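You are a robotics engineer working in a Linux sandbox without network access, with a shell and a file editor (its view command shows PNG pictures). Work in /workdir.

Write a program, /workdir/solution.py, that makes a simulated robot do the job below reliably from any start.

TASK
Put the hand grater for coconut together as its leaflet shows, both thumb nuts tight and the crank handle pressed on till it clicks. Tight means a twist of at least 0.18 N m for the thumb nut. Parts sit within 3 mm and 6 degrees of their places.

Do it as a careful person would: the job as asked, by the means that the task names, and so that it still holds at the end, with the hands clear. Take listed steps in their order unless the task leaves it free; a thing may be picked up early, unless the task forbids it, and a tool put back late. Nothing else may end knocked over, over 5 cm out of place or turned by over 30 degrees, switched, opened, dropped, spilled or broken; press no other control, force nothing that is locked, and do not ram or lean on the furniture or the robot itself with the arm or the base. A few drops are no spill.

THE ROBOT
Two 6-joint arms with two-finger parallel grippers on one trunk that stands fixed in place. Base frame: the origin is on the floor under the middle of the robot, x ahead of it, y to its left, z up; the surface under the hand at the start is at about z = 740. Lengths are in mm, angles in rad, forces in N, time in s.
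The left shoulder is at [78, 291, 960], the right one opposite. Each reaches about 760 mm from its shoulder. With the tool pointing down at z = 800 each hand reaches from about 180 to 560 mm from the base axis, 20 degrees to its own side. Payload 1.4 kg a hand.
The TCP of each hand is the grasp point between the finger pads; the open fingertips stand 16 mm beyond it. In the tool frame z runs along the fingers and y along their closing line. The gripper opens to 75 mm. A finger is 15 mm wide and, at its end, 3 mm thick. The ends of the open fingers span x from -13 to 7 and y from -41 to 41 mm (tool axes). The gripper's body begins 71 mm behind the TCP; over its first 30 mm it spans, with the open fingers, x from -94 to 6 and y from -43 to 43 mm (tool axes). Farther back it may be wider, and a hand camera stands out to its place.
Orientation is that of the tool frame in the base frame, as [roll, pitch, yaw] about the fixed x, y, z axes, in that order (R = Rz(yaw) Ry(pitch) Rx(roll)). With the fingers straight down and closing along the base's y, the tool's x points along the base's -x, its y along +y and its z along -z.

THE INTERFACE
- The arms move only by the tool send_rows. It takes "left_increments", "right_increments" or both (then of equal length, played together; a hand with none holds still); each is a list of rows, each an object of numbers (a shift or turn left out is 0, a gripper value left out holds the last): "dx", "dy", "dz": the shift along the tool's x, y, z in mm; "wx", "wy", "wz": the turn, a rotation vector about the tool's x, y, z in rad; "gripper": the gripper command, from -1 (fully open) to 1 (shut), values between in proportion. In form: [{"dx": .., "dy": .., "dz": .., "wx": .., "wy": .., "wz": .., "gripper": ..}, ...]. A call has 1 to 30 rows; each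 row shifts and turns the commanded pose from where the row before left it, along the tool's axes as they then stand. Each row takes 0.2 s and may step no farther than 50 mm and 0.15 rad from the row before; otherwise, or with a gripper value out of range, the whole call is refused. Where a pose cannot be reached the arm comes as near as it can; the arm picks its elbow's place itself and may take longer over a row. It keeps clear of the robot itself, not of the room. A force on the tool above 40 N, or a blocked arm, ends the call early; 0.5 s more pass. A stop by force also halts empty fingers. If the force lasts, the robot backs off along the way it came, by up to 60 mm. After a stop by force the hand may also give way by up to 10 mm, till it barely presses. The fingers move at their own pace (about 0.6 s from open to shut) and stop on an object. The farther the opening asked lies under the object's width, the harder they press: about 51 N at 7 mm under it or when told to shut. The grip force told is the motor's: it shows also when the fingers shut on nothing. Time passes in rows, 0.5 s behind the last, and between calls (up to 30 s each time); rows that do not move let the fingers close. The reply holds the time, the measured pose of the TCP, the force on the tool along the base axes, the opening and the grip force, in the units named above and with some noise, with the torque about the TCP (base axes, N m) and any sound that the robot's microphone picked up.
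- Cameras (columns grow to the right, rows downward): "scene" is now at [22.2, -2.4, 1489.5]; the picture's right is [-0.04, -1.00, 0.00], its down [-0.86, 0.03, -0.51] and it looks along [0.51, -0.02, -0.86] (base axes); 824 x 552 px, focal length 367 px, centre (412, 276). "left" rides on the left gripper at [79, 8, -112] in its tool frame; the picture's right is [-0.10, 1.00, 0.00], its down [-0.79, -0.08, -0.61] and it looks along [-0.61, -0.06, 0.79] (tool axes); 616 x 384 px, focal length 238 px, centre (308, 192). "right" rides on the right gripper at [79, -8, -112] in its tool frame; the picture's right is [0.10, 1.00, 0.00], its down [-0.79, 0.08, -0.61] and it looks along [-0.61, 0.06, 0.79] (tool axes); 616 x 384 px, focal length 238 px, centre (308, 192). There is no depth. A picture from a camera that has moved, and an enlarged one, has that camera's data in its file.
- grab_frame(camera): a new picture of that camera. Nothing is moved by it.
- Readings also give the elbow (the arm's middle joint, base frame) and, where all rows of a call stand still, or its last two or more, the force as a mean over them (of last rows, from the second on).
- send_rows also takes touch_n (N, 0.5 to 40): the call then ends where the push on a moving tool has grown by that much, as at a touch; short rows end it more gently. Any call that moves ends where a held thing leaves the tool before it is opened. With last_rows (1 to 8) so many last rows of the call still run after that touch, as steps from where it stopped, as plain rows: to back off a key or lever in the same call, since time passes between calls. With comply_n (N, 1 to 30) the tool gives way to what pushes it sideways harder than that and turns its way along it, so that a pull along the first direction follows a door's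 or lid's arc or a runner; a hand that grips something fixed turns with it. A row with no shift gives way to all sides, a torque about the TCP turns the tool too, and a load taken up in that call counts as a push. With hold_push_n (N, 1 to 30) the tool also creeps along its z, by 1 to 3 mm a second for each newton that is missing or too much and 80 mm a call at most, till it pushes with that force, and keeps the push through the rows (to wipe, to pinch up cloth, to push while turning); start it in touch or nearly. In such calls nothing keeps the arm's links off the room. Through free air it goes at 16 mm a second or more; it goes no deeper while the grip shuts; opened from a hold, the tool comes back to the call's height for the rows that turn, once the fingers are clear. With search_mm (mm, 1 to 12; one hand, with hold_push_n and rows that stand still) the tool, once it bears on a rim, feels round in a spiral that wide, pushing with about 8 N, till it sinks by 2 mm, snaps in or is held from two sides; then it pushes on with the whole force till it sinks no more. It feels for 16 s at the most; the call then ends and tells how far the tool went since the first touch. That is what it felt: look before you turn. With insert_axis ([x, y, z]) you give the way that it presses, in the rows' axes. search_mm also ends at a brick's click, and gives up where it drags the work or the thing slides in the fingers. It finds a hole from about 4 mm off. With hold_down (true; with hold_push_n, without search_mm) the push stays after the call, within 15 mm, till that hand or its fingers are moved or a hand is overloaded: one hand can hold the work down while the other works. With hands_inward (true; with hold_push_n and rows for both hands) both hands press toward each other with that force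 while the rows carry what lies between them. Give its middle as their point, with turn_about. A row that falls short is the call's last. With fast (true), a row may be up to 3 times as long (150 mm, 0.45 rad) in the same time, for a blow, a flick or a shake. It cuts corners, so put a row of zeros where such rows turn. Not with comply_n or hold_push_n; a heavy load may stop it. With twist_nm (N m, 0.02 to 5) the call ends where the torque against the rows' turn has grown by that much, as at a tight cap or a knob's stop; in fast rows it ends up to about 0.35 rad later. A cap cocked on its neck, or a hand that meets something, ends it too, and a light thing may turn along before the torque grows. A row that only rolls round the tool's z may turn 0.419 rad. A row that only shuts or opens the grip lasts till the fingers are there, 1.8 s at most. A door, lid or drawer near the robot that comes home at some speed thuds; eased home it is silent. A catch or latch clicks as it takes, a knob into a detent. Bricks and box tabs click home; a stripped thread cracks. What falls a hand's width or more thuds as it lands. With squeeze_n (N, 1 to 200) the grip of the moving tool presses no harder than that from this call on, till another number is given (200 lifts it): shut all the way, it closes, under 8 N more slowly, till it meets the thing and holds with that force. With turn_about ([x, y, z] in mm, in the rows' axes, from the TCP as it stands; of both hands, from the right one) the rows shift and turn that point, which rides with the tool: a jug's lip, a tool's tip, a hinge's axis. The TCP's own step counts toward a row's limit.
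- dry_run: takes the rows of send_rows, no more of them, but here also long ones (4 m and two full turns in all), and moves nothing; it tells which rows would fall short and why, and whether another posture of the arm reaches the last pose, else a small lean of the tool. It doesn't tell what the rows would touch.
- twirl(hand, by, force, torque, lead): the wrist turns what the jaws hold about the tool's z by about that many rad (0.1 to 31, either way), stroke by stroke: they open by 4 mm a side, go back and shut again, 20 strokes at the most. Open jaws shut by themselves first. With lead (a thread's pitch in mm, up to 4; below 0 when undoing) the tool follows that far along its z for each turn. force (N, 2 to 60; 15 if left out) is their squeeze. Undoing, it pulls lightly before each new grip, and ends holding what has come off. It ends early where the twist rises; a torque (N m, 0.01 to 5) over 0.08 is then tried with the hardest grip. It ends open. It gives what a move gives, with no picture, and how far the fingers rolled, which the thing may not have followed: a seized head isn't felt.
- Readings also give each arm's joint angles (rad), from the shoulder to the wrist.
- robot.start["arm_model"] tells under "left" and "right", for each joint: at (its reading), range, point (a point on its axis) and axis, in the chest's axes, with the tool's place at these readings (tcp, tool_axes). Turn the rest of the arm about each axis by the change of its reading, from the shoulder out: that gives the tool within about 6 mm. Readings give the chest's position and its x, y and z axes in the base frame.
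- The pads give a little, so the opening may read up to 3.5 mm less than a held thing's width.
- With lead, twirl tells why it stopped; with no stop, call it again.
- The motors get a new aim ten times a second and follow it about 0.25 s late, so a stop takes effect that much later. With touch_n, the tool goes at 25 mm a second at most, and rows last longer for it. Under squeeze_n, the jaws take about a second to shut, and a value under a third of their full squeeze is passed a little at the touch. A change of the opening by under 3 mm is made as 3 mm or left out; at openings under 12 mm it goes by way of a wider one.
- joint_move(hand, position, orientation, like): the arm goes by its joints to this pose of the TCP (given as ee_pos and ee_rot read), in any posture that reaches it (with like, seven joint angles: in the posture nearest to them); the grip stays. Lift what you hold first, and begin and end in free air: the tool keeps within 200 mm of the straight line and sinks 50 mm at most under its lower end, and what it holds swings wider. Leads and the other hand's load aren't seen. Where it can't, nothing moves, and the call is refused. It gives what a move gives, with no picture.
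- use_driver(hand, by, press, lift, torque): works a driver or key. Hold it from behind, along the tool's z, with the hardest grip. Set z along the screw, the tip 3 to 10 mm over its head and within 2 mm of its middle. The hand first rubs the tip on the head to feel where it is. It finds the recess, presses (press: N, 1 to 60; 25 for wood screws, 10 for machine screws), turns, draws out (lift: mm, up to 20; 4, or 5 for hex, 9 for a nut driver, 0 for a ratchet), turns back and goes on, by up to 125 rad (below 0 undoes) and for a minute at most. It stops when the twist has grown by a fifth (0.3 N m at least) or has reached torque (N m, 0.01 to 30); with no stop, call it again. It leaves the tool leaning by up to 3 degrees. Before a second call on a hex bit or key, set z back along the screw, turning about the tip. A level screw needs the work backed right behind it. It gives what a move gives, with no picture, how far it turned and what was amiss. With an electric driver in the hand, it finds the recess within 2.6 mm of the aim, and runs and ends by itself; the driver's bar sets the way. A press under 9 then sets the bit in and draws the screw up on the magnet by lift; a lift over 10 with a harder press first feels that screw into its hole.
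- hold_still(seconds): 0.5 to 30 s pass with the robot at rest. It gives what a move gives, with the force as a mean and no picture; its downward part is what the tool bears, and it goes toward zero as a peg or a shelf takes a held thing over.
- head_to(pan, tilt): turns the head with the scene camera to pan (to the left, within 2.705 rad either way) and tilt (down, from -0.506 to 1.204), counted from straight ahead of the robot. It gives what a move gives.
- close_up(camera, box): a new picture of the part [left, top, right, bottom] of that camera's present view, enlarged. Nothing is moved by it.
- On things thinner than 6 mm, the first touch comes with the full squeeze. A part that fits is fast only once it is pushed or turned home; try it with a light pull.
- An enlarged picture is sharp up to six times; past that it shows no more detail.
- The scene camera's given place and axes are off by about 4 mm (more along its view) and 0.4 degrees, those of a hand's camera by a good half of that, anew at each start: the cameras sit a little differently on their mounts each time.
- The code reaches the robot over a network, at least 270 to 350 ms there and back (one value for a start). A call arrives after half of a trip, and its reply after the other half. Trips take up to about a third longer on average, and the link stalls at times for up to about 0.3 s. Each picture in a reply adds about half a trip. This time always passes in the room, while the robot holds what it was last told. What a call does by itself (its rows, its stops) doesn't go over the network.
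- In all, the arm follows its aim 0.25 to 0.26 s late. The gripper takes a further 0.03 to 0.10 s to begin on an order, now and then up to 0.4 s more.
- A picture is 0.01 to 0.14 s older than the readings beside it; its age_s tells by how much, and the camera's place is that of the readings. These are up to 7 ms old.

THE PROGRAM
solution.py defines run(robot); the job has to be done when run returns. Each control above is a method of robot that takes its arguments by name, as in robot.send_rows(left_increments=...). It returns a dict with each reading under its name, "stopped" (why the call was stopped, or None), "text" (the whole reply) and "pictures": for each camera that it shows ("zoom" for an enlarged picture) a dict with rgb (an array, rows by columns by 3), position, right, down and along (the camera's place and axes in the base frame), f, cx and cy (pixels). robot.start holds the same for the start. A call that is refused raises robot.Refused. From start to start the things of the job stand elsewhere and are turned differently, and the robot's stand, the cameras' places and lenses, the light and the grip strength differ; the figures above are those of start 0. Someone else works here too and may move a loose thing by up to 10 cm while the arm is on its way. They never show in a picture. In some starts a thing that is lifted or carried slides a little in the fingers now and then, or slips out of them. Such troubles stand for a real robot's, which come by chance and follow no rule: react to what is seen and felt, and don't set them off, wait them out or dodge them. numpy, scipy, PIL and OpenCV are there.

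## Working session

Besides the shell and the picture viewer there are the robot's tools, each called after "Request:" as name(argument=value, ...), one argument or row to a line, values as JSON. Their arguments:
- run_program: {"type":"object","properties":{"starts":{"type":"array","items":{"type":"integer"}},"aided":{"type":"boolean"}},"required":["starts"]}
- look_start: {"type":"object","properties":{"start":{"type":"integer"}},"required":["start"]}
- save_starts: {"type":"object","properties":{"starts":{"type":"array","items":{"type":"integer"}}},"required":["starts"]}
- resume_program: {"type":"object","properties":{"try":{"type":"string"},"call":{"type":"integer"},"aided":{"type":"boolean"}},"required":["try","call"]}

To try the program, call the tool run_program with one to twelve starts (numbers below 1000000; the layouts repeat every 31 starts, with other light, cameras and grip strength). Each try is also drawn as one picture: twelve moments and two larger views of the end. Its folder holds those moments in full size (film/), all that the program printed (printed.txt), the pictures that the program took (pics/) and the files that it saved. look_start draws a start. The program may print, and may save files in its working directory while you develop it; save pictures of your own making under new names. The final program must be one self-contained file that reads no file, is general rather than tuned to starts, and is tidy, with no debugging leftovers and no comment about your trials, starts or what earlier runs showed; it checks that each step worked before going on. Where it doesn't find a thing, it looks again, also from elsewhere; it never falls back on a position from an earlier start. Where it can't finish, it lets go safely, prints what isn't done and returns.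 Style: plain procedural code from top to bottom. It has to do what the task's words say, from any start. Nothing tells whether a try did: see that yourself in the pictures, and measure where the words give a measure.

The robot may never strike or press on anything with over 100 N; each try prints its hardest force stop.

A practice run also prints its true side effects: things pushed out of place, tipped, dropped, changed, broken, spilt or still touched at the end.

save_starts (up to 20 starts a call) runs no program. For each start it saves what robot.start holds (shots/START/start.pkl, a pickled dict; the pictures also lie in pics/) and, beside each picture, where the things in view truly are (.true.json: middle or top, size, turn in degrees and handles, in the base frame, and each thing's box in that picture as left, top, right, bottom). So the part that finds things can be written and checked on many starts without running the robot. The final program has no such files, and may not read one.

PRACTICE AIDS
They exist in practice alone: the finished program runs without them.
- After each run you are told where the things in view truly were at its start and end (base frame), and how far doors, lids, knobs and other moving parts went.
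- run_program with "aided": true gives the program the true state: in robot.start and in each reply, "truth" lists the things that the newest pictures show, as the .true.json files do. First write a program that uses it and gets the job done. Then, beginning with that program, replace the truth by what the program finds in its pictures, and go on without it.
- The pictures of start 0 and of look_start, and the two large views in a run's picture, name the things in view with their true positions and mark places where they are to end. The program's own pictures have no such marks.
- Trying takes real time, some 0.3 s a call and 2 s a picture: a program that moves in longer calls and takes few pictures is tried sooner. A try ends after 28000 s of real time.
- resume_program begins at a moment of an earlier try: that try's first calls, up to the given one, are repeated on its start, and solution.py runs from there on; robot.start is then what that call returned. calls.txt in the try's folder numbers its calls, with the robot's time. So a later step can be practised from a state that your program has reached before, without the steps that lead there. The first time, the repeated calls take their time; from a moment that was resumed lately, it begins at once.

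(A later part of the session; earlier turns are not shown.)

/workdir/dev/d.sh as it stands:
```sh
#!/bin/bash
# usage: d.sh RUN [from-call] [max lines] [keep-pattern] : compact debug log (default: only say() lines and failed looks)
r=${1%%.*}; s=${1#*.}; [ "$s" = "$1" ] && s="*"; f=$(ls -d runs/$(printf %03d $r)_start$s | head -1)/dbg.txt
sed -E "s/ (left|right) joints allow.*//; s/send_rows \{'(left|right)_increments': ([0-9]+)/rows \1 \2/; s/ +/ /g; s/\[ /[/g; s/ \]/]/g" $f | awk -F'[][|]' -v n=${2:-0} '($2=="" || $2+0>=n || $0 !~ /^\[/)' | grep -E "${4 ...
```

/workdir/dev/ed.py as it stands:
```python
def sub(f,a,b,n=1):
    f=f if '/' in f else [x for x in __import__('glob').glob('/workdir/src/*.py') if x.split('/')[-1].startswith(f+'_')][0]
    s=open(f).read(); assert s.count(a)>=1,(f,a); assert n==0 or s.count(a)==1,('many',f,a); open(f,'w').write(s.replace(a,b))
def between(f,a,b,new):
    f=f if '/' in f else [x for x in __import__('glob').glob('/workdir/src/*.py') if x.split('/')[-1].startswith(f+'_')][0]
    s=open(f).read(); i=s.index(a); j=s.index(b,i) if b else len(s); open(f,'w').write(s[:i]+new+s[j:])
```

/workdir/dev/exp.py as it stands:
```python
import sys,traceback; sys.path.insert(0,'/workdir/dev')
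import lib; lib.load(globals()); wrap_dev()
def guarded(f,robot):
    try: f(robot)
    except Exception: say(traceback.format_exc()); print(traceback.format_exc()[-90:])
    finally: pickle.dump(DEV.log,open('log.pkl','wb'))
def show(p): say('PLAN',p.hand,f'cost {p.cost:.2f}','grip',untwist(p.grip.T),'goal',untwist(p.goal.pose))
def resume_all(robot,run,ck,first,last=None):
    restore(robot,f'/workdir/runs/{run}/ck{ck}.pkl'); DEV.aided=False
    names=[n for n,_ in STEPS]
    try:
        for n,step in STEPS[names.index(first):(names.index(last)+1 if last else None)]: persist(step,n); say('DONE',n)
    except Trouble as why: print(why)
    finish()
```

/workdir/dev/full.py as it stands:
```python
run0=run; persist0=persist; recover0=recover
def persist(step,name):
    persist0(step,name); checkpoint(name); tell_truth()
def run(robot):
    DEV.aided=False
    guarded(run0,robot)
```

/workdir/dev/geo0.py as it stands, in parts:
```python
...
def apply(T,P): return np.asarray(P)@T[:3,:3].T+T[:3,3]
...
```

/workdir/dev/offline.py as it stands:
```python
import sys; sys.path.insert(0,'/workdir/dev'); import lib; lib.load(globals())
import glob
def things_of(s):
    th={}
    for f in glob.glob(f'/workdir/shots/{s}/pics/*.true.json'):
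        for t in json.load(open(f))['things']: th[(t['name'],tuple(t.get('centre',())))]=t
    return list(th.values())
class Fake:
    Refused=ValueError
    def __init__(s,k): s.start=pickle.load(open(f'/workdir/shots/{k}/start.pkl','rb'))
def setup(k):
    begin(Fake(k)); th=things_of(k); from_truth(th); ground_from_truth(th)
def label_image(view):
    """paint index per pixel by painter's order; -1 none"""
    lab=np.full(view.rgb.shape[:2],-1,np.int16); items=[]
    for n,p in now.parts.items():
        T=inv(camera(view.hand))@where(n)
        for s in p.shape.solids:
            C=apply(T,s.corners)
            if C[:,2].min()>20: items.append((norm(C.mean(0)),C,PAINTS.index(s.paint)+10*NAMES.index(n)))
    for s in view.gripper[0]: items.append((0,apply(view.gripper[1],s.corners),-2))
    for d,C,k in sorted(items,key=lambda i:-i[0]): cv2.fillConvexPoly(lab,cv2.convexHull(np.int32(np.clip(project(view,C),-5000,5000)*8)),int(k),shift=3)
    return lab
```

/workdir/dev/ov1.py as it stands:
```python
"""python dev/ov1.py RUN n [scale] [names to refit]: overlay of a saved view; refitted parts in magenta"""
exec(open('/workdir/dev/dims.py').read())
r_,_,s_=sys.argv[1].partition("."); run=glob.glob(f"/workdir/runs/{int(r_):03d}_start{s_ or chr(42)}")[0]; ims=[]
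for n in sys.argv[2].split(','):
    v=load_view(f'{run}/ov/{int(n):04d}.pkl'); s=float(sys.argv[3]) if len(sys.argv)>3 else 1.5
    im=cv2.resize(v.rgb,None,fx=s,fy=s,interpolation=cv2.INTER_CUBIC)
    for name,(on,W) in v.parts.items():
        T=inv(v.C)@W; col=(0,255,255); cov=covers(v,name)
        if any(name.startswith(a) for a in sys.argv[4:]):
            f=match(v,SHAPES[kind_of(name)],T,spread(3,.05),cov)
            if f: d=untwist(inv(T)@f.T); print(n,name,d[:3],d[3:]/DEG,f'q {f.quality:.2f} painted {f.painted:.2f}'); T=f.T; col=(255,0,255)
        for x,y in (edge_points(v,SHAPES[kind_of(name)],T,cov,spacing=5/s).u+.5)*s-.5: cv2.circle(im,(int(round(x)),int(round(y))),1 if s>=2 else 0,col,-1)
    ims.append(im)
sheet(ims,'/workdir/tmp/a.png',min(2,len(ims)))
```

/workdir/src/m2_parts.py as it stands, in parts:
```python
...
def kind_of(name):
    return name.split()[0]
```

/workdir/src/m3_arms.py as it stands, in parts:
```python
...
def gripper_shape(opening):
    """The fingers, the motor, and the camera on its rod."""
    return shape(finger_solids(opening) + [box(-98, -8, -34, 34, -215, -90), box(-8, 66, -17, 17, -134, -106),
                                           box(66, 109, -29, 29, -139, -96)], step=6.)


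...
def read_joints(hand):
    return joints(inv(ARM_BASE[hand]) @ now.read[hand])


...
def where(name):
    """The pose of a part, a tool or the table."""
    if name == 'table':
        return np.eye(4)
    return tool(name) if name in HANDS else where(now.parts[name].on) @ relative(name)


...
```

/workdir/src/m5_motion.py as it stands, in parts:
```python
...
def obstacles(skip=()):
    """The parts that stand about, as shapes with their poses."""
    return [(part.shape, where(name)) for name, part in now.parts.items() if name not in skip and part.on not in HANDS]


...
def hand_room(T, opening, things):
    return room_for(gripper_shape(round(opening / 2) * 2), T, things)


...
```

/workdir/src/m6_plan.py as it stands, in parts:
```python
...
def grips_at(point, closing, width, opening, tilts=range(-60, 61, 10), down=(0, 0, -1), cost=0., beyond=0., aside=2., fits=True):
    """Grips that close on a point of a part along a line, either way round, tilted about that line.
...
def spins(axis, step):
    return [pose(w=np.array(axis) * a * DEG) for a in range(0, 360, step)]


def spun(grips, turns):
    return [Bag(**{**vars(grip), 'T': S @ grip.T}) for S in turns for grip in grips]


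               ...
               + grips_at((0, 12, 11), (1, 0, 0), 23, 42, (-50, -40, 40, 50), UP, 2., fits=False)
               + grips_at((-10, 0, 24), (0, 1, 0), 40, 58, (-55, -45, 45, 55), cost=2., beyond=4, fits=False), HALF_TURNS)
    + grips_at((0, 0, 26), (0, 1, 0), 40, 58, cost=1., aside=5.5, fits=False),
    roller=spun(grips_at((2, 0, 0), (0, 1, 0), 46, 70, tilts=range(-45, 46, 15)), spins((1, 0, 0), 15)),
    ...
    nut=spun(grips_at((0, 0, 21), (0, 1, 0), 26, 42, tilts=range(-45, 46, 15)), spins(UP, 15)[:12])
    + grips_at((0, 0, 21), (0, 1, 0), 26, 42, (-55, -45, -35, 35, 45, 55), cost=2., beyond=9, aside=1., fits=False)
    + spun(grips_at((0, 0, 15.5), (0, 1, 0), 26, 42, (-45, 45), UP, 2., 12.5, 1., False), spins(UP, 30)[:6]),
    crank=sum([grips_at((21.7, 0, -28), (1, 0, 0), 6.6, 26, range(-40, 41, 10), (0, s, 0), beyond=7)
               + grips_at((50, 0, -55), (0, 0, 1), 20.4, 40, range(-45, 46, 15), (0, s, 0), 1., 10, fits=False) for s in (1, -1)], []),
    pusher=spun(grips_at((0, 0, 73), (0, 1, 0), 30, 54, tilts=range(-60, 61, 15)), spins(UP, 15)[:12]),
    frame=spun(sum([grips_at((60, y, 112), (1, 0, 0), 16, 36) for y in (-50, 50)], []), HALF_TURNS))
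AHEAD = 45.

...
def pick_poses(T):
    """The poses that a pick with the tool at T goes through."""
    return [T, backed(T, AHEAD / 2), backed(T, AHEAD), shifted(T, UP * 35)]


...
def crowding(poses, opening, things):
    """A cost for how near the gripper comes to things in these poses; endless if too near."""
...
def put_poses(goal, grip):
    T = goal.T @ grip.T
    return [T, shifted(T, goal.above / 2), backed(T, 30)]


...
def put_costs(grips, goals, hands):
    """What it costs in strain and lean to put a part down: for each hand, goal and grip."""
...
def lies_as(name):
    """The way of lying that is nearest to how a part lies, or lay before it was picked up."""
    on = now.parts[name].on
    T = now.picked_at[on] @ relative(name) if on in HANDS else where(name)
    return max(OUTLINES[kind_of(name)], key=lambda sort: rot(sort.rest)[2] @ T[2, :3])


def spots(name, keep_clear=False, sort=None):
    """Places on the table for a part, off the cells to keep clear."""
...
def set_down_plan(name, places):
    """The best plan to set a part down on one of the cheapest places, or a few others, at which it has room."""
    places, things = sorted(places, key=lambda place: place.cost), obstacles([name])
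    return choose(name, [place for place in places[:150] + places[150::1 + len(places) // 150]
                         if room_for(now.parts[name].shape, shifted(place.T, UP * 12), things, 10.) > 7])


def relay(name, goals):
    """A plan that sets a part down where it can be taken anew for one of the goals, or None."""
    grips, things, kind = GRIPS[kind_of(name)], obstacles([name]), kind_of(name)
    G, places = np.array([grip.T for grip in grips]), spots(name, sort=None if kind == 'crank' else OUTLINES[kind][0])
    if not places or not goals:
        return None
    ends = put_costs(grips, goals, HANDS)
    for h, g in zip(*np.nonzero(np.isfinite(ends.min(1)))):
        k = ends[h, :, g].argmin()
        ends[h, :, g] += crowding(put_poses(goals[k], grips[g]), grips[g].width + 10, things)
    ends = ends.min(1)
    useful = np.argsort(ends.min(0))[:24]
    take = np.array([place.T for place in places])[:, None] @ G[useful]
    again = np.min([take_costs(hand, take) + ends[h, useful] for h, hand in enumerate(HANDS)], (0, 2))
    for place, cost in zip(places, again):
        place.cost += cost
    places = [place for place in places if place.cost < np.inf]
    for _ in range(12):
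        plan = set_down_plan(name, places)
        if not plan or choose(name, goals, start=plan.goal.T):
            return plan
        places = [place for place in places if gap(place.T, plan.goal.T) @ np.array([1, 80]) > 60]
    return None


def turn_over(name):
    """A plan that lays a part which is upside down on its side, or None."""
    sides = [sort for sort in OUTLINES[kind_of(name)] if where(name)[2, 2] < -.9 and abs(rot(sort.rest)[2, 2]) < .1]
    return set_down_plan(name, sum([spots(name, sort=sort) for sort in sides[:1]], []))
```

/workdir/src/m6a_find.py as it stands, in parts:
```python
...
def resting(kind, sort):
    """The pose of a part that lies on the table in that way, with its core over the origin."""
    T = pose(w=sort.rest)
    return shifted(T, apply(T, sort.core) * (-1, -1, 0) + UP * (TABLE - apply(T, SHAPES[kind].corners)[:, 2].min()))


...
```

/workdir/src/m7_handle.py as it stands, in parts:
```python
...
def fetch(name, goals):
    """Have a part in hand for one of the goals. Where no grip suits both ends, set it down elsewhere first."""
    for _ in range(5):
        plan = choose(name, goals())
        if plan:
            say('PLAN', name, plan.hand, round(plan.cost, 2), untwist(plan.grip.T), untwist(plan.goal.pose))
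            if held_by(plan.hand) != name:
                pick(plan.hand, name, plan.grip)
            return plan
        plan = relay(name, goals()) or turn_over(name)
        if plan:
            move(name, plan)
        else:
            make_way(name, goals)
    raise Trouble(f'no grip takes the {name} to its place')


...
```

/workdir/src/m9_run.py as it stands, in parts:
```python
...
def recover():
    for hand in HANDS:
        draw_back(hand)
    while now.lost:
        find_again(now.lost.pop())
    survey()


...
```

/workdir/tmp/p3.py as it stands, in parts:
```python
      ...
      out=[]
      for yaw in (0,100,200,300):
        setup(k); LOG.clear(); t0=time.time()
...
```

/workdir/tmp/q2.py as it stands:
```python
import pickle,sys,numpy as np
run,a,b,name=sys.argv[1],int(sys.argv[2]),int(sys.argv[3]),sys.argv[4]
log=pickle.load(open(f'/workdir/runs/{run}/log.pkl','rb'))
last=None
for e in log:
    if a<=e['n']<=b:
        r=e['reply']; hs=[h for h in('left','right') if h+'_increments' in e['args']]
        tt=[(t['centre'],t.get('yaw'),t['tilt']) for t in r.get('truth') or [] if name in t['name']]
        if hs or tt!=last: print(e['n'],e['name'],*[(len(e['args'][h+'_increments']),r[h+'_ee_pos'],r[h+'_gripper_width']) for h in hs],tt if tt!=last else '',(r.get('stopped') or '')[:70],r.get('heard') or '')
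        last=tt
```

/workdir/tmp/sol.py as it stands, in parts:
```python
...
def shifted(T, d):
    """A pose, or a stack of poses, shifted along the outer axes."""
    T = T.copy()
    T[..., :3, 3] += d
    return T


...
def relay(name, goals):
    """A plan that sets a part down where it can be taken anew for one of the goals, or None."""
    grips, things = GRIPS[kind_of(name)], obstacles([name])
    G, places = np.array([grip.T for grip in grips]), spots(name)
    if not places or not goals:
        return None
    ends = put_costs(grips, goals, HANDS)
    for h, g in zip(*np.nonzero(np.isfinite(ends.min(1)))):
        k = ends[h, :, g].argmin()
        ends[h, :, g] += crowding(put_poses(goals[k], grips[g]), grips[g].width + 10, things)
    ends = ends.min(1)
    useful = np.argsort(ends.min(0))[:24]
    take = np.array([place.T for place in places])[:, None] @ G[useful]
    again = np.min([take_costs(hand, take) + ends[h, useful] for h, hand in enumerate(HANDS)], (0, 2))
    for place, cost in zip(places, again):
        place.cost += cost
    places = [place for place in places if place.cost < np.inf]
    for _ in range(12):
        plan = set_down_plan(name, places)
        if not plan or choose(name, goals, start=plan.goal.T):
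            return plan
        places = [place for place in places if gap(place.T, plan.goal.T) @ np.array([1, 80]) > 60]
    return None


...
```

```bash
cd /workdir && cat > tmp/p4.py <<'EOF'
import sys
exec(open('/workdir/dev/offline.py').read())
setup(4); now.ground[:]=TABLE
def clear(kind,sort,g,op):
    S=shifted(resting(kind,sort),(400,0,0)); T=S@g.T
    return min(hand_room(X,op,[(SHAPES[kind],S)]) for X in pick_poses(T)[:3]), np.arccos(-T[2,2])/DEG
def table(kind,a,b,mk):
    for lab,gs in mk:
        out=[]
        for i,g in enumerate(gs):
            c1,l1=clear(kind,OUTLINES[kind][a],g,g.opening); c2,l2=clear(kind,OUTLINES[kind][b],g,g.width+10)
            if min(c1,c2)>1: out.append(f'#{i} {l1:.0f}/{l2:.0f} c{c1:.1f}/{c2:.1f}')
        print(kind,a,b,lab,out)
for a in (1,2):
    table('nut',a,0,[((z,be),grips_at((0,0,z),(0,1,0),26,42,range(-70,0,10),beyond=be,aside=1.)+grips_at((0,0,z),(0,1,0),26,42,range(10,71,10),beyond=be,aside=1.)) for z in (21,) for be in (7,9,11,13)])
table('nut',3,2,[((z,be),grips_at((0,0,z),(0,1,0),26,42,range(-70,71,10),UP,beyond=be,aside=1.)) for z in (15,18) for be in (11,13,15)])
table('nut',3,2,[((z,be),grips_at((0,0,z),(0,1,0),15.6,42,range(-70,71,10),UP,beyond=be,aside=1.)) for z in (5,8) for be in (9,11,13)])
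table('nut',2,2,[((z,be),grips_at((0,0,z),(0,1,0),26,42,range(-90,91,10),(1,0,0),beyond=be,aside=1.)) for z in (21,) for be in (7,9)])
table('block',2,0,[((z,be),grips_at((-10,0,z),(0,1,0),40,58,range(-70,71,10),beyond=be)) for z in (24,32) for be in (4,8)])
table('block',3,1,[((z,be),grips_at((0,12,z),(1,0,0),23,42,range(-70,71,10),UP,beyond=be)) for z in (11,) for be in (0,4)])
table('block',1,0,[((z,be),grips_at((0,14,z),(1,0,0),23,42,range(-70,71,10),beyond=be)) for z in (33,) for be in (0,)])
table('pusher',1,0,[((z,be),grips_at((0,0,z),(1,0,0),30,54,range(-70,71,10),beyond=be)) for z in (73,) for be in (0,)])
EOF
python tmp/p4.py
```

```text
nut 1 0 (21, 7) ['#2 19/50 c4.2/2.9', '#3 29/40 c3.8/4.6', '#4 39/30 c3.1/4.6', '#23 39/30 c3.6/4.6', '#24 29/40 c3.8/4.6']
nut 1 0 (21, 9) ['#2 19/50 c6.1/4.2', '#3 29/40 c5.5/4.6', '#4 39/30 c4.7/4.6', '#23 39/30 c5.2/4.6', '#24 29/40 c5.5/4.6']
nut 1 0 (21, 11) ['#2 19/50 c7.6/4.6', '#3 29/40 c7.3/4.6', '#4 39/30 c6.2/4.6', '#22 49/20 c2.2/4.6', '#23 39/30 c6.7/4.6', '#24 29/40 c7.3/4.6']
nut 1 0 (21, 13) ['#2 19/50 c7.6/4.6', '#3 29/40 c7.6/4.6', '#4 39/30 c7.6/4.6', '#22 49/20 c3.5/4.6', '#23 39/30 c7.6/4.6', '#24 29/40 c7.6/4.6']
nut 2 0 (21, 7) []
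nut 2 0 (21, 9) ['#2 40/50 c1.1/4.2']
nut 2 0 (21, 11) ['#2 40/50 c2.6/4.6']
nut 2 0 (21, 13) ['#2 40/50 c4.2/4.6']
nut 3 2 (15, 11) []
nut 3 2 (15, 13) []
nut 3 2 (15, 15) []
nut 3 2 (18, 11) []
nut 3 2 (18, 13) []
nut 3 2 (18, 15) []
nut 3 2 (5, 9) []
nut 3 2 (5, 11) []
nut 3 2 (5, 13) ['#17 50/40 c7.6/1.7']
nut 3 2 (8, 9) []
nut 3 2 (8, 11) []
nut 3 2 (8, 13) []
nut 2 2 (21, 7) ['#5 40/40 c2.0/2.0', '#6 30/30 c2.1/2.1', '#7 20/20 c2.5/2.5', '#8 10/10 c3.3/3.3', '#9 0/0 c4.4/4.4', '#10 10/10 c3.3/3.3', '#11 20/20 c2.5/2.5', '#12 30/30 c2.1/2.1', '#24 40/40 c2.0/2.0', '#25 30/30 c2.1/2.1', '#26 20/20 c2.5/2.5', '#27 10/10 c3.3/3.3', '#28 0/0 c4.4/4.4', '#29 10/10 c3.3/3.3', '#30 20/20 c2.5/2.5', '#31 30/30 c2.1/2.1']
nut 2 2 (21, 9) ['#5 40/40 c3.5/3.5', '#6 30/30 c3.8/3.8', '#7 20/20 c4.4/4.4', '#8 10/10 c5.3/4.6', '#9 0/0 c6.4/4.6', '#10 10/10 c5.3/4.6', '#11 20/20 c4.4/4.4', '#12 30/30 c3.8/3.8', '#13 40/40 c1.1/1.1', '#24 40/40 c3.5/3.5', '#25 30/30 c3.8/3.8', '#26 20/20 c4.4/4.4', '#27 10/10 c5.3/4.6', '#28 0/0 c6.4/4.6', '#29 10/10 c5.3/4.6', '#30 20/20 c4.4/4.4', '#31 30/30 c3.8/3.8', '#32 40/40 c1.1/1.1']
block 2 0 (24, 4) ['#2 40/50 c6.0/3.2']
block 2 0 (24, 8) ['#2 40/50 c9.0/5.0', '#26 50/40 c3.3/5.0']
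block 2 0 (32, 4) ['#2 40/50 c6.0/5.0']
block 2 0 (32, 8) ['#2 40/50 c9.0/5.0', '#26 50/40 c3.3/5.0']
block 3 1 (11, 0) ['#11 40/50 c9.5/4.5', '#17 50/40 c9.5/4.5']
block 3 1 (11, 4) ['#11 40/50 c9.5/4.5', '#17 50/40 c9.5/4.5']
block 1 0 (33, 0) ['#2 40/50 c9.5/4.5', '#26 50/40 c9.5/4.5']
pusher 1 0 (73, 0) ['#0 14/70 c6.6/1.5', '#1 24/60 c5.0/5.0', '#2 34/50 c4.5/4.6', '#3 44/40 c3.6/3.6', '#26 44/40 c4.9/4.9', '#27 34/50 c5.9/5.0', '#28 24/60 c1.5/1.5']
```

```bash
cd /workdir && cat > tmp/e1.py <<'EOF'
import sys; sys.path.insert(0,'dev')
from ed import *
between('m6','def turn_over',None,'''def turn_up(name):
    """A plan that lays a tipped part down so that it can be set upright from there, or None."""
    first, *tipped = OUTLINES[kind_of(name)]
    upright = sorted(spots(name, sort=first), key=lambda place: place.cost)[:600:8] if lies_as(name) is not first else []
    return next(filter(None, (relay(name, upright, sort) for sort in tipped[:2])), None)
''')
sub('m6','def relay(name, goals):','def relay(name, goals, sort=None):')
sub('m6','''    grips, things, kind = GRIPS[kind_of(name)], obstacles([name]), kind_of(name)
    G, places = np.array([grip.T for grip in grips]), spots(name, sort=None if kind == 'crank' else OUTLINES[kind][0])
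    if not places or not goals:
        return None
''','''    grips, things = GRIPS[kind_of(name)], obstacles([name])
    G, places = np.array([grip.T for grip in grips]), goals and spots(name, sort=sort)
    if not places:
        return None
''')
sub('m7',"        plan = relay(name, goals()) or turn_over(name)\n","""        usual = OUTLINES[kind_of(name)][0]
        plan = relay(name, goals(), usual) or lies_as(name) is not usual and (relay(name, goals()) or turn_up(name))
""")
sub('m6',"""[:600:8] if lies_as(name) is not first else []
""","""[:600:8]
""")
sub('m6','''               + grips_at((-10, 0, 24), (0, 1, 0), 40, 58, (-55, -45, 45, 55), cost=2., beyond=4, fits=False), HALF_TURNS)
''','''               + grips_at((-10, 0, 24), (0, 1, 0), 40, 58, (-90, -50, -40, 40, 50, 90), cost=1., beyond=8, fits=False)
               + grips_at((0, 12, 24), (1, 0, 0), 23, 42, (-90, 90), fits=False), HALF_TURNS)
''')
sub('m6','''    + grips_at((0, 0, 21), (0, 1, 0), 26, 42, (-55, -45, -35, 35, 45, 55), cost=2., beyond=9, aside=1., fits=False)
    + spun(grips_at((0, 0, 15.5), (0, 1, 0), 26, 42, (-45, 45), UP, 2., 12.5, 1., False), spins(UP, 30)[:6]),
''','''    + grips_at((0, 0, 21), (0, 1, 0), 26, 42, range(-80, 81, 10), cost=1., beyond=10, aside=1., fits=False)
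    + spun(grips_at((0, 0, 5), (0, 1, 0), 15.6, 32, (-50, 50), UP, 1., 13, 1., False), spins(UP, 30)[:6]),
''')
EOF
python tmp/e1.py; sed -i 's/for yaw in (0,100,200,300)/for yaw in (0,120,240)/' tmp/p3.py; (timeout 570 python tmp/p3.py 4 > tmp/o1.txt 2>&1 & timeout 570 python tmp/p3.py 18 > tmp/o2.txt 2>&1; wait; cat tmp/o1.txt tmp/o2.txt)
```

```text
4 nut 1 [ 0. 69.  0.] (r3 z1 g171) nu r0.7/0 3s | (r3 z1 g197) nu r0.7/0 2s | (r3 z1 g196) nu r0.7/0 3s
4 nut 1 [ 0. 90.  0.] nu FAIL no grip takes the nut 1 to its place 63s | nu FAIL no grip takes the nut 1 to its place 63s | nu FAIL no grip takes the nut 1 to its place 64s
4 nut 1 [  0. 180.   0.] nu FAIL no grip takes the nut 1 to its place 65s | nu FAIL no grip takes the nut 1 to its place 62s | nu FAIL no grip takes the nut 1 to its place 62s
4 block 1 [90.  0.  0.] bl r2.8 0s | (l4 z0 g25) bl r1.9 1s | (r5 z0 g46) bl r1.9 1s
4 block 1 [ 0. 90.  0.] bl FAIL no grip takes the block 1 to its place 30s | bl FAIL no grip takes the block 1 to its place 28s | bl FAIL no grip takes the block 1 to its place 30s
18 nut 1 [ 0. 69.  0.] nu FAIL no grip takes the nut 1 to its place 111s | (l3 z1 g196) nu l0.5/0 3s | (l3 z1 g172) nu l0.5/0 3s
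18 nut 1 [ 0. 90.  0.] nu FAIL no grip takes the nut 1 to its place 110s | nu FAIL no grip takes the nut 1 to its place 112s | nu FAIL no grip takes the nut 1 to its place 110s
```

```bash
cd /workdir && cat > tmp/e1.py <<'EOF'
import sys; sys.path.insert(0,'dev')
from ed import *
between('m6','    ends = put_costs(grips, goals, HANDS)\n    for h, g in zip','    take = np.array([place.T','''    S, ends = min(places, key=lambda place: place.cost).T, put_costs(grips, goals, HANDS)
    for g in np.flatnonzero(np.isfinite(ends.min((0, 1)))):
        if apply(S @ G[g], gripper_shape(grips[g].opening).corners)[:, 2].min() < TABLE + 1.5:
            ends[:, :, g] = np.inf
    for h, g in zip(*np.nonzero(np.isfinite(ends.min(1)))):
        k = ends[h, :, g].argmin()
        ends[h, :, g] += crowding(put_poses(goals[k], grips[g]), grips[g].width + 10, things)
    ends = ends.min(1)
    useful = np.argsort(ends.min(0))[:24]
''')
EOF
python tmp/e1.py; sed -i 's/^for k in map(int,sys.argv\[1\].split(.,.)):/def make_way(*a): raise Trouble("")\n&/' tmp/p3.py; (timeout 570 python tmp/p3.py 4,1 > tmp/o1.txt 2>&1 & timeout 570 python tmp/p3.py 18,13 > tmp/o2.txt 2>&1; wait; cat tmp/o1.txt tmp/o2.txt)
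```

```text
4 nut 1 [ 0. 69.  0.] (r3 z1 g171) nu r0.7/0 3s | (r3 z1 g197) nu r0.7/0 2s | (r3 z1 g196) nu r0.7/0 3s
4 nut 1 [ 0. 90.  0.] (r5 z0 g169) (r3 z1 g196) nu r0.7/0 6s | (r5 z0 g199) (r3 z1 g196) nu r0.7/0 6s | (r5 z0 g199) (r3 z1 g196) nu r0.7/0 6s
4 nut 1 [  0. 180.   0.] nu FAIL  4s | nu FAIL  4s | nu FAIL  4s
4 block 1 [90.  0.  0.] bl r2.8 0s | (l4 z0 g25) bl r1.9 1s | (r5 z0 g46) bl r1.9 1s
4 block 1 [ 0. 90.  0.] (r8 z0 g34) (r4 z1 g35) bl r0.5 3s | (r8 z0 g34) (l5 z1 g43) bl r0.6 3s | (r8 z0 g45) (r5 z1 g43) bl r0.5 3s
4 block 1 [180.   0.   0.] (r8 z0 g30) (l3 z1 g23) bl r0.5 3s | bl FAIL  2s | bl FAIL  2s
4 pusher [84.  0.  0.] pu FAIL  3s | pu FAIL  3s | (r3 z1 g115) pu r1.5 1s
4 pusher [ 0. 82.  0.] pu FAIL  3s | pu r2.8 0s | pu r2.5 0s
4 crank [-88.   0.   0.] cr r2.2 0s | (r2 z0 g4) cr r1.4 2s | cr r2.2 0s
1 nut 1 [ 0. 69.  0.] (r6 z0 g169) (r3 z1 g172) nu l0.8/15 9s | nu FAIL  8s | (r3 z1 g197) nu l0.8/15 3s
1 nut 1 [ 0. 90.  0.] (r8 z0 g203) (r5 z1 g171) nu l0.6/0 13s | nu FAIL  7s | (r5 z0 g199) (r3 z1 g196) nu l0.8/15 9s
1 nut 1 [  0. 180.   0.] nu FAIL  8s | nu FAIL  8s | nu FAIL  8s
1 block 1 [90.  0.  0.] bl l2.2 0s | bl l2.2 0s | (l6 z0 g49) bl l1.9 3s
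1 block 1 [ 0. 90.  0.] (l8 z0 g34) (l4 z1 g35) bl l0.6 6s | (l8 z0 g45) (l4 z1 g35) bl l0.6 6s | (l8 z0 g45) (l4 z1 g35) bl l0.6 6s
1 block 1 [180.   0.   0.] (l10 z0 g28) bl l2.6 5s | bl FAIL  5s | bl FAIL  5s
1 pusher [84.  0.  0.] pu r2.1 0s | pu FAIL  6s | pu r3.4 0s
1 pusher [ 0. 82.  0.] pu FAIL  6s | pu r2.1 0s | pu r2.1 0s
1 crank [-88.   0.   0.] cr r1.5 0s | (r3 z0 g28) cr r1.7 3s | cr FAIL  4s
18 nut 1 [ 0. 69.  0.] (l6 z0 g170) (l3 z1 g172) nu l0.5/0 10s | (l3 z1 g196) nu l0.5/0 3s | (l3 z1 g172) nu l0.5/0 3s
18 nut 1 [ 0. 90.  0.] (l6 z0 g168) (l3 z1 g171) nu l0.5/0 10s | (l5 z0 g199) (l3 z1 g196) nu l0.5/0 10s | (l5 z0 g199) (l3 z1 g196) nu l0.5/0 10s
18 nut 1 [  0. 180.   0.] nu FAIL  8s | nu FAIL  8s | nu FAIL  8s
18 block 1 [90.  0.  0.] (r8 z1 g23) bl l1.7 2s | (l5 z0 g46) bl l1.9 3s | (l5 z0 g49) bl l1.9 3s
18 block 1 [ 0. 90.  0.] bl FAIL  5s | (l4 z1 g35) bl l0.5 2s | bl FAIL  5s
18 block 1 [180.   0.   0.] bl FAIL  6s | bl FAIL  5s | bl FAIL  5s
18 pusher [84.  0.  0.] pu FAIL  6s | pu FAIL  6s | (l3 z1 g115) pu l1.3 2s
18 pusher [ 0. 82.  0.] pu FAIL  6s | pu l1.7 0s | (l4 z1 g71) pu l1.5 2s
18 crank [-88.   0.   0.] (l2 z0 g4) cr l1.7 3s | (l3 z0 g4) cr l1.7 3s | (l4 z0 g29) cr l1.4 3s
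13 nut 1 [ 0. 69.  0.] nu FAIL  6s | nu FAIL  6s | nu FAIL  6s
13 nut 1 [ 0. 90.  0.] nu FAIL  6s | nu FAIL  6s | nu FAIL  6s
13 nut 1 [  0. 180.   0.] nu FAIL  6s | nu FAIL  6s | nu FAIL  6s
13 block 1 [90.  0.  0.] (r4 z1 g23) bl r1.0 1s | bl l2.1 0s | (l5 z0 g49) bl l1.9 2s
13 block 1 [ 0. 90.  0.] bl FAIL  4s | (l8 z0 g45) (l5 z1 g35) bl r0.9 5s | bl FAIL  3s
13 block 1 [180.   0.   0.] bl FAIL  4s | bl FAIL  4s | bl FAIL  4s
13 pusher [84.  0.  0.] pu r2.1 0s | pu FAIL  4s | pu r3.7 0s
13 pusher [ 0. 82.  0.] pu FAIL  4s | pu r2.3 0s | pu r2.7 0s
13 crank [-88.   0.   0.] cr r1.4 0s | (r2 z0 g4) cr r1.4 2s | (r4 z0 g29) cr r1.4 2s
```

```bash
cd /workdir && cat > tmp/e1.py <<'EOF'
import sys; sys.path.insert(0,'dev')
from ed import *
sub('m6','''    return next(filter(None, (relay(name, upright, sort) for sort in tipped[:2])), None)
''','''    plan = next(filter(None, (relay(name, upright, sort) for sort in tipped[:2])), None)
    return plan or where(name)[2, 2] < -.9 and set_down_plan(name, spots(name, sort=tipped[:2][-1]))
''')
sub('m6','''tilts=range(-60, 61, 15)), spins(UP, 15)[:12]),
''','''tilts=range(-60, 61, 15)), spins(UP, 15)[:12])
    + spun(grips_at((0, 0, 73), (0, 1, 0), 30, 54, (-85, 85), fits=False), spins(UP, 90)[:2]),
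''')
EOF
python tmp/e1.py; sed -n '/^def turn_up/,$p' src/m6_plan.py; (timeout 570 python tmp/p3.py 4 > tmp/o1.txt 2>&1 & timeout 570 python tmp/p3.py 18 > tmp/o2.txt 2>&1; wait; cat tmp/o1.txt tmp/o2.txt | grep "180\|pusher")
cat > solution.py <<'EOF'
exec(open('/workdir/dev/exp.py').read())
exec(open('/workdir/dev/full.py').read())
restore0=restore
def restore(robot,path):
    restore0(robot,path); now.order={h:read_joints(h) for h in HANDS}; now.lost={'nut 2'}; now.way_back={}
    for h in HANDS: now.sag[h].by=np.zeros(6)
    recover()
def run(robot): guarded(lambda r: resume_all(r,'037_start12',206,'hopper',None),robot)
EOF
grep -n "^ *2[2-9][0-9]\|^ *26[0-9]" runs/040_start12/calls.txt | sed -n '20,45p' | cut -c1-100
```

```text
def turn_up(name):
    """A plan that lays a tipped part down so that it can be set upright from there, or None."""
    first, *tipped = OUTLINES[kind_of(name)]
    upright = sorted(spots(name, sort=first), key=lambda place: place.cost)[:600:8]
    plan = next(filter(None, (relay(name, upright, sort) for sort in tipped[:2])), None)
    return plan or where(name)[2, 2] < -.9 and set_down_plan(name, spots(name, sort=tipped[:2][-1]))
4 nut 1 [  0. 180.   0.] nu FAIL  4s | (l5 z0 g204) (r5 z0 g199) (r3 z1 g197) nu r0.7/0 10s | (r5 z0 g204) (r5 z1 g171) nu r0.7/0 7s
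4 block 1 [180.   0.   0.] (r8 z0 g30) (l3 z1 g23) bl r0.5 2s | bl FAIL  2s | bl FAIL  2s
4 pusher [84.  0.  0.] (r4 z0 g222) pu r2.0 1s | pu FAIL  3s | (r3 z1 g115) pu r1.5 1s
4 pusher [ 0. 82.  0.] (r5 z0 g216) pu r2.5 2s | pu r2.8 0s | pu r2.5 0s
18 nut 1 [  0. 180.   0.] nu FAIL  9s | (l5 z0 g204) (l8 z0 g203) (l5 z1 g171) nu l0.5/0 20s | nu FAIL  8s
18 block 1 [180.   0.   0.] bl FAIL  6s | bl FAIL  6s | bl FAIL  6s
18 pusher [84.  0.  0.] pu FAIL  6s | pu FAIL  7s | (l3 z1 g115) pu l1.3 2s
18 pusher [ 0. 82.  0.] pu FAIL  6s | pu l1.7 0s | (l4 z1 g71) pu l1.5 2s
239:239 392.5 s send_rows
240:240 392.8 s grab_frame
241:241 393.6 s close_up
242:242 397.0 s send_rows
243:243 397.4 s grab_frame
244:244 398.1 s close_up
245:245 402.3 s send_rows
246:246 402.7 s grab_frame
247:247 407.2 s send_rows
248:248 410.2 s send_rows
249:249 410.6 s grab_frame
250:250 414.5 s send_rows
251:251 414.9 s grab_frame
252:252 418.4 s send_rows
253:253 418.7 s grab_frame
254:254 424.1 s send_rows
255:255 424.4 s grab_frame
256:256 427.6 s send_rows
257:257 430.6 s send_rows
258:258 431.0 s grab_frame
259:259 438.4 s send_rows
260:260 440.0 s send_rows
261:261 440.4 s grab_frame
262:262 441.0 s close_up
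263:263 448.2 s send_rows
264:264 448.6 s grab_frame
```

Request:
resume_program(
  try="040_start12",
  call=221,
  aided=true,
)

```text
start 12: the program ran to its end; ended at 597 s after 125 calls; force stops 0; side effects: none; picture: runs/041_start12/film.png
truly, at the start (base frame, mm): grater frame middle [573.0, 410.0, 812.0], turned -90.0 degrees; catch pan middle [399.0, 627.0, 758.0], turned -90.0 degrees; bearing block middle [356.0, 414.0, 762.0], turned -144.0 degrees; bearing block middle [337.0, 301.0, 762.0], turned -93.0 degrees; pinned roller middle [429.0, 447.0, 763.0], turned 180.0 degrees; feed hopper middle [575.0, 621.0, 765.0], turned -92.0 degrees; wooden pusher middle [504.0, 143.0, 781.0], turned -153.0 degrees; crank handle middle [393.0, 217.0, 753.0], turned -8.0 degrees; thumb nut middle [631.0, 238.0, 754.0], turned -72.0 degrees; thumb nut middle [474.0, 259.0, 754.0], turned -92.0 degrees; brown carton front bottom flap middle [389.0, -250.0, 742.0], turned to 0.0 degrees (shut 90.0, open 0.0); brown carton left bottom flap middle [393.0, -215.0, 749.0], turned to 0.0 degrees (shut 90.0, open 0.0); brown carton back bottom flap middle [389.0, -420.0, 752.0], turned to 0.0 degrees (shut 90.0, open 0.0); brown carton left wall middle [483.0, -215.0, 749.0], turned to 2.0 degrees (shut 90.0, open 0.0); brown carton back wall middle [483.0, -420.0, 752.0], turned to 178.0 degrees (shut 90.0, open 0.0); brown carton front top flap middle [577.0, -250.0, 742.0], turned to 0.0 degrees (shut 90.0, open 0.0)
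truly, at the end (base frame, mm): grater frame middle [496.0, 388.0, 812.0], turned -94.0 degrees; catch pan middle [497.0, 390.0, 776.0], turned -95.0 degrees; bearing block middle [500.0, 449.0, 844.0], turned -94.0 degrees; bearing block middle [492.0, 328.0, 844.0], turned -94.0 degrees; pinned roller middle [494.0, 375.0, 840.0], turned 176.0 degrees; feed hopper middle [358.0, 435.0, 791.0], turned -178.0 degrees; wooden pusher middle [504.0, 143.0, 781.0], turned -153.0 degrees; crank handle middle [393.0, 217.0, 753.0], turned -8.0 degrees; thumb nut middle [424.0, 586.0, 754.0], turned -34.0 degrees; brown carton back bottom flap middle [389.0, -420.0, 752.0], turned to 0.0 degrees (shut 90.0, open 0.0); brown carton right bottom flap middle [393.0, -455.0, 745.0], turned to -0.0 degrees (shut 90.0, open 0.0); brown carton back wall middle [483.0, -420.0, 752.0], turned to 178.0 degrees (shut 90.0, open 0.0); brown carton front bottom flap middle [389.0, -250.0, 742.0], turned to 0.0 degrees (shut 90.0, open 0.0); brown carton left bottom flap middle [393.0, -215.0, 749.0], turned to 0.0 degrees (shut 90.0, open 0.0)
truly, parts that move: brown carton front bottom flap turns from 90 (shut) to 0 (open) degrees: 0 at the start, 0 to 0 on the way, 0 at the end; brown carton left bottom flap turns from 90 (shut) to 0 (open) degrees: 0 at the start, 0 to 0 on the way, 0 at the end; brown carton back bottom flap turns from 90 (shut) to 0 (open) degrees: 0 at the start, 0 to 0 on the way, 0 at the end; brown carton left wall turns from 90 (shut) to 0 (open) degrees: 2 at the start, 2 to 2 on the way, 2 at the end; brown carton back wall turns from 90 (shut) to 0 (open) degrees: 178 at the start, 178 to 178 on the way, 178 at the end; brown carton front top flap turns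 from 90 (shut) to 0 (open) degrees: 0 at the start, 0 to 0 on the way, 0 at the end; brown carton right bottom flap turns from 90 (shut) to 0 (open) degrees: -0 at the start, -0 to -0 on the way, -0 at the end
nut 1: the left camera does not find the nut 1
nut 1: the left camera does not find the nut 1
nut 1: the left arm stopped: stopped in row 9 (left hand): the held thing left the tool; the commanded pose is now the measured one
nut 1: the left camera does not find the frame
nut 1: the left camera does not find the frame
nut 1: the left camera does not find the frame
the nut 1 could not be fitted
```

```bash
cd /workdir && dev/d.sh 41 0 100 "MOVE|TOW|PLAN|tow |reach|TROUBLE|sighting|confirm|seated|line up|advance|DONE|mouth" | cut -c1-200
```

```text
[213|375] sighting nut 2 0 [452.5 267.5 0.] [0. 0. 0.]
[214|375] sighting nut 2 0 [457.5 265. 3.14] [0. 180. 0.]
[217|381] sighting nut 2 0 [457.5 270. 0.] [0. 0. 0.]
[218|381] sighting nut 2 0.65 [471.23 269.35 -2.88] [0. 69. 0.]
[219|381] sighting nut 2 0 [445.62 276.88 -0.79] [0. 69. 0.]
[220|381] sighting nut 2 0 [474.89 269.66 -2.88] [0. 90. 0.]
[221|381] sighting nut 2 0 [457.5 265. 3.14] [0. 180. 0.]
[222|381] sighting nut 2 0 [438.77 260.65 0.26] [0. 69. 0.]
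[225|392] confirm nut 2 0.63
[225|392] TOW left [-90. -15. 0.] [] [-60. 51. 110.27 1.58 1.58 -0.91] 2.3 566.3302607533961 475.2637814254109
[231|403] reach 52 [1.47 -0.21 -0.59] [-0.41 0.1 0.21]
[235|412] tow [-15.98 -5.69 0.] 12.0 [0. 0. 1.66 -0.04 -0.44 -1.17] ([559.0, 405.0, 812.0], -91.0, 0)
[236|413] tow [-32.42 -9.52 0.] 12.396566930072131 [0. 0. 1.65 0.14 -0.67 -1.82] ([544.0, 400.0, 812.0], -93.0, 0)
[237|414] tow [-49.51 -12.73 0.] 12.781757861317692 [0. 0. 1.65 0.23 -0.69 -1.9] ([528.0, 395.0, 812.0], -93.0, 0)
[238|415] tow [-66.9 -15.58 0.] 13.103612393941358 [0. 0. 1.18 0.23 -0.69 -1.96] ([511.0, 392.0, 812.0], -93.0, 0)
[239|417] tow [-83.7 -16.41 0.] 13.4002017250532 [0. 0. 1.77 0.59 -0.65 -2.02] ([495.0, 388.0, 812.0], -94.0, 0)
[243|421] PLAN hopper left 2.25 [0. 1.53 34.71 1.82 1.82 -0.66] [0. 0. 128. 0. 0. 0.]
[249|431] reach 56 [1.39 0.95 -3.58] [-0.11 -0.07 -0.32]
[259|448] mouth 20.0
[261|452] line up [-0.06 0.22 19.9] [0.16 0.1 0.07]
[263|455] advance 9.0 0 [0.07 -0.2 10.47] [0. 0.04 -0.06]
[265|459] advance 0 1.5 [-0.16 1.23 0.42] [0.15 0.11 -0.01]
[269|464] seated hopper [0.13 1.1 0.04] [0.23 0.23 -0.05]
[269|464] DONE hopper
[269|464] PLAN nut 1 left 1.44 [-1.73 0. 20. 0. 2.62 0.] [60. 55. 137. 0. 0. -1.05]
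[271|468] TROUBLE nut 1 the left camera does not find the nut 1
[275|480] PLAN nut 1 left 1.44 [-1.73 0. 20. 0. 2.62 0.] [60. 55. 137. 0. 0. -1.05]
[277|484] TROUBLE nut 1 the left camera does not find the nut 1
[281|497] PLAN nut 1 left 1.43 [-1.73 0. 20. 0. 2.62 0.] [60. 55. 137. 0. 0. -1.05]
[282|500] TROUBLE nut 1 the left arm stopped: stopped in row 9 (left hand): the held thing left the tool; the commanded pose is now the measured one
[282|500] PLAN nut 1 left 1.43 [-1.73 0. 20. 0. 2.62 0.] [60. 55. 137. 0. 0. -1.05]
[288|509] reach 40 [-2.25 -2.27 1.58] [0.31 0. -0.01]
[296|524] mouth 12.0
[298|528] TROUBLE nut 1 the left camera does not find the frame
[303|538] PLAN nut 1 left 0.43 [-2.53 0.08 22.06 -0. 2.64 -0.01] [60. 55. 137. 0. 0. -1.05]
[306|547] mouth 11.0
[308|551] TROUBLE nut 1 the left camera does not find the frame
[313|562] PLAN nut 1 left 0.43 [-2.69 0.18 22.18 -0. 2.64 -0.01] [60. 55. 137. 0. 0. -1.05]
[316|571] mouth 11.0
[318|575] TROUBLE nut 1 the left camera does not find the frame
```

View /workdir/runs/041_start12/film.png

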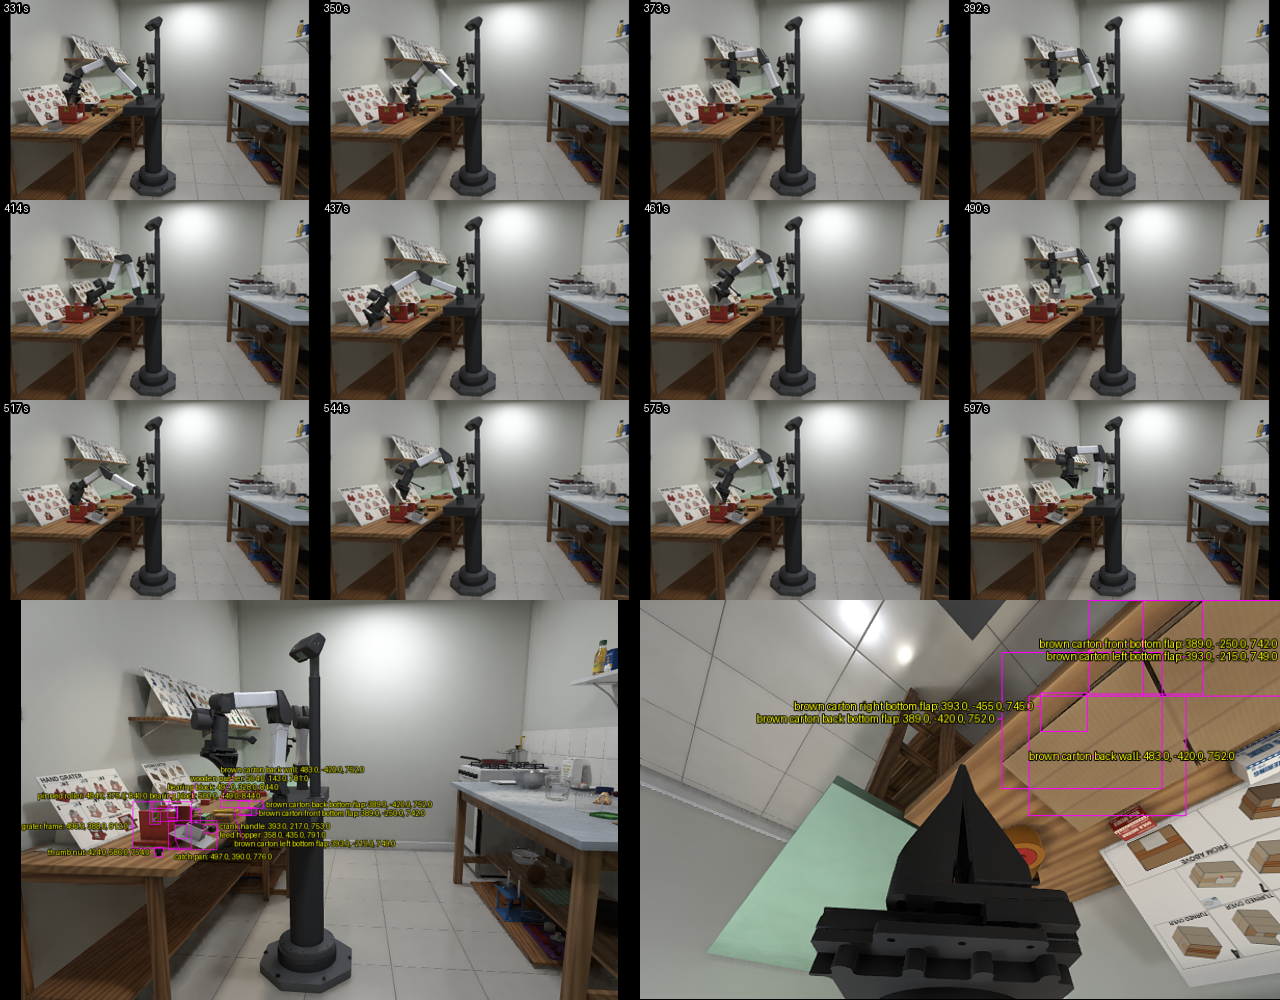

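```bash
cd /workdir && dev/d.sh 41 266 22 "." | cut -c1-200; python tmp/q2.py 041_start12 266 283 hopper | cut -c1-160; python dev/ov1.py 41.12 271,275,277 1
```

```text
[266|461] rows left 1} pos [495.4 393.1 922.7] F [-0.9 -0.5 -2.3] M [0.03 -0.01 0.02] w 65.6 g 59.0 
[267|462] rows left 1} pos [496.6 393.8 923.2] F [0.7 0.1 -0.8] M [0.03 0.07 0.01] w 75.0 g 0.1 
[268|464] rows left 4} pos [472.6 396.6 947.6] F [1.9 0.2 -0.3] M [0. 0.02 -0.01] w 75.0 g 0.1 
[269|464] look left ('hopper', 'frame') ok=True f=321 1.4s corr 0.4mm 0.13deg fra 52/59/100/0.5 hop 558/80/99/0.5 pan 14/58/57/1.0 rol 16/82/94/1.9 pus 79/82/100/1.0
[269|464] seated hopper [0.13 1.1 0.04] [0.23 0.23 -0.05]
[269|464] CHECKPOINT 269 hopper
[269|464] TRUTH frame [495.0, 388.0, 812.0] -94.0 | pan [-1. -0.07 36.] y0 t0 | block [-60.2 0.8 104.] y0 t0 | roller [15.96 1.12 100.] y270 t90 | hopper [-1. -0.07 153.] y0 t0
[269|464] DONE hopper
[269|464] PLAN nut 1 left 1.44 [-1.73 0. 20. 0. 2.62 0.] [60. 55. 137. 0. 0. -1.05]
[270|468] rows left 13} pos [599.7 234.9 874.2] F [1.9 -0.3 -1.8] M [-0.03 0.02 -0.02] w 65.0 g 59.4 
[271|468] look left ('nut 1',) ok=False f=721 1.1s corr 1.1mm 0.21deg nut1 78/7/0/1.7!
[271|468] TROUBLE nut 1 the left camera does not find the nut 1
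[272|473] rows left 15} pos [447.3 248. 1002.5] F [3.2 -0.7 -0.7] M [0.07 0. -0.03] w 65.0 g 58.8 
[273|473] look left ('nut 1',) ok=False f=720 1.4s corr 1.4mm 0.41deg fra 102/9/0/3.4! pus 24/80/100/0.6 nut1 85/9/0/1.9!
[274|480] rows left 27} pos [450.1 332.8 1004.] F [0.3 -0.2 -2.] M [-0.03 -0.01 0.04] w 65.0 g 59.3 
[275|480] look left ('nut 1',) ok=True f=720 1.7s corr 1.9mm 0.37deg fra 31/71/100/0.3 hop 231/9/87/1.2! rol 44/3/100/0.1! pus 42/44/52/1.0! nut1 79/77/86/1.7
[275|480] PLAN nut 1 left 1.44 [-1.73 0. 20. 0. 2.62 0.] [60. 55. 137. 0. 0. -1.05]
[276|484] rows left 15} pos [574.7 286.7 914.6] F [-10. 4.7 10.4] M [0.63 0.54 -0.09] w 65.1 g 59.1 
[277|484] look left ('nut 1',) ok=False f=721 1.8s corr 1.2mm 0.16deg fra 42/8/0/0.6! nut1 80/46/52/1.8!
[277|484] TROUBLE nut 1 the left camera does not find the nut 1
[278|490] rows left 20} pos [448.5 248.1 1002.7] F [1.3 0.3 -2.3] M [0.07 -0.02 -0.02] w 65.1 g 58.8 
[279|490] look left ('nut 1',) ok=False f=721 1.8s corr 0.8mm 0.19deg fra 113/22/20/0.8! pus 24/80/100/0.4 nut1 81/25/0/3.7!
266 send_rows (1, [495.4, 393.1, 922.7], 65.6) [([495.0, 389.0, 893.0], -94.0, 0)]  
267 send_rows (1, [496.6, 393.8, 923.2], 75.0)   
268 send_rows (4, [472.6, 396.6, 947.6], 75.0)   
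270 send_rows (13, [599.7, 234.9, 874.2], 65.0) [([609.0, 238.0, 818.0], -91.0, 13)]  
271 close_up [([610.0, 238.0, 819.0], -91.0, 13)]  
272 send_rows (15, [447.3, 248.0, 1002.5], 65.0) [([449.0, 244.0, 953.0], 4.0, 39)]  
273 close_up [([449.0, 244.0, 954.0], 4.0, 39)]  
274 send_rows (27, [450.1, 332.8, 1004.0], 65.0) [([449.0, 343.0, 954.0], 175.0, 40)]  
276 send_rows (15, [574.7, 286.7, 914.6], 65.1) [([567.0, 304.0, 865.0], -89.0, 46)]  
278 send_rows (20, [448.5, 248.1, 1002.7], 65.1) [([450.0, 232.0, 958.0], 3.0, 65)]  
280 send_rows (27, [450.5, 331.6, 1004.5], 65.1) [([451.0, 353.0, 959.0], 174.0, 66)]  
282 send_rows (15, [538.7, 291.4, 932.9], 41.9) [([368.0, 440.0, 815.0], -159.0, 57)] stopped in row 9 (left hand): the held thing left the tool; the comman 
283 send_rows (10, [603.9, 239.1, 888.6], 41.9) [([358.0, 435.0, 791.0], -178.0, 23)]  
```

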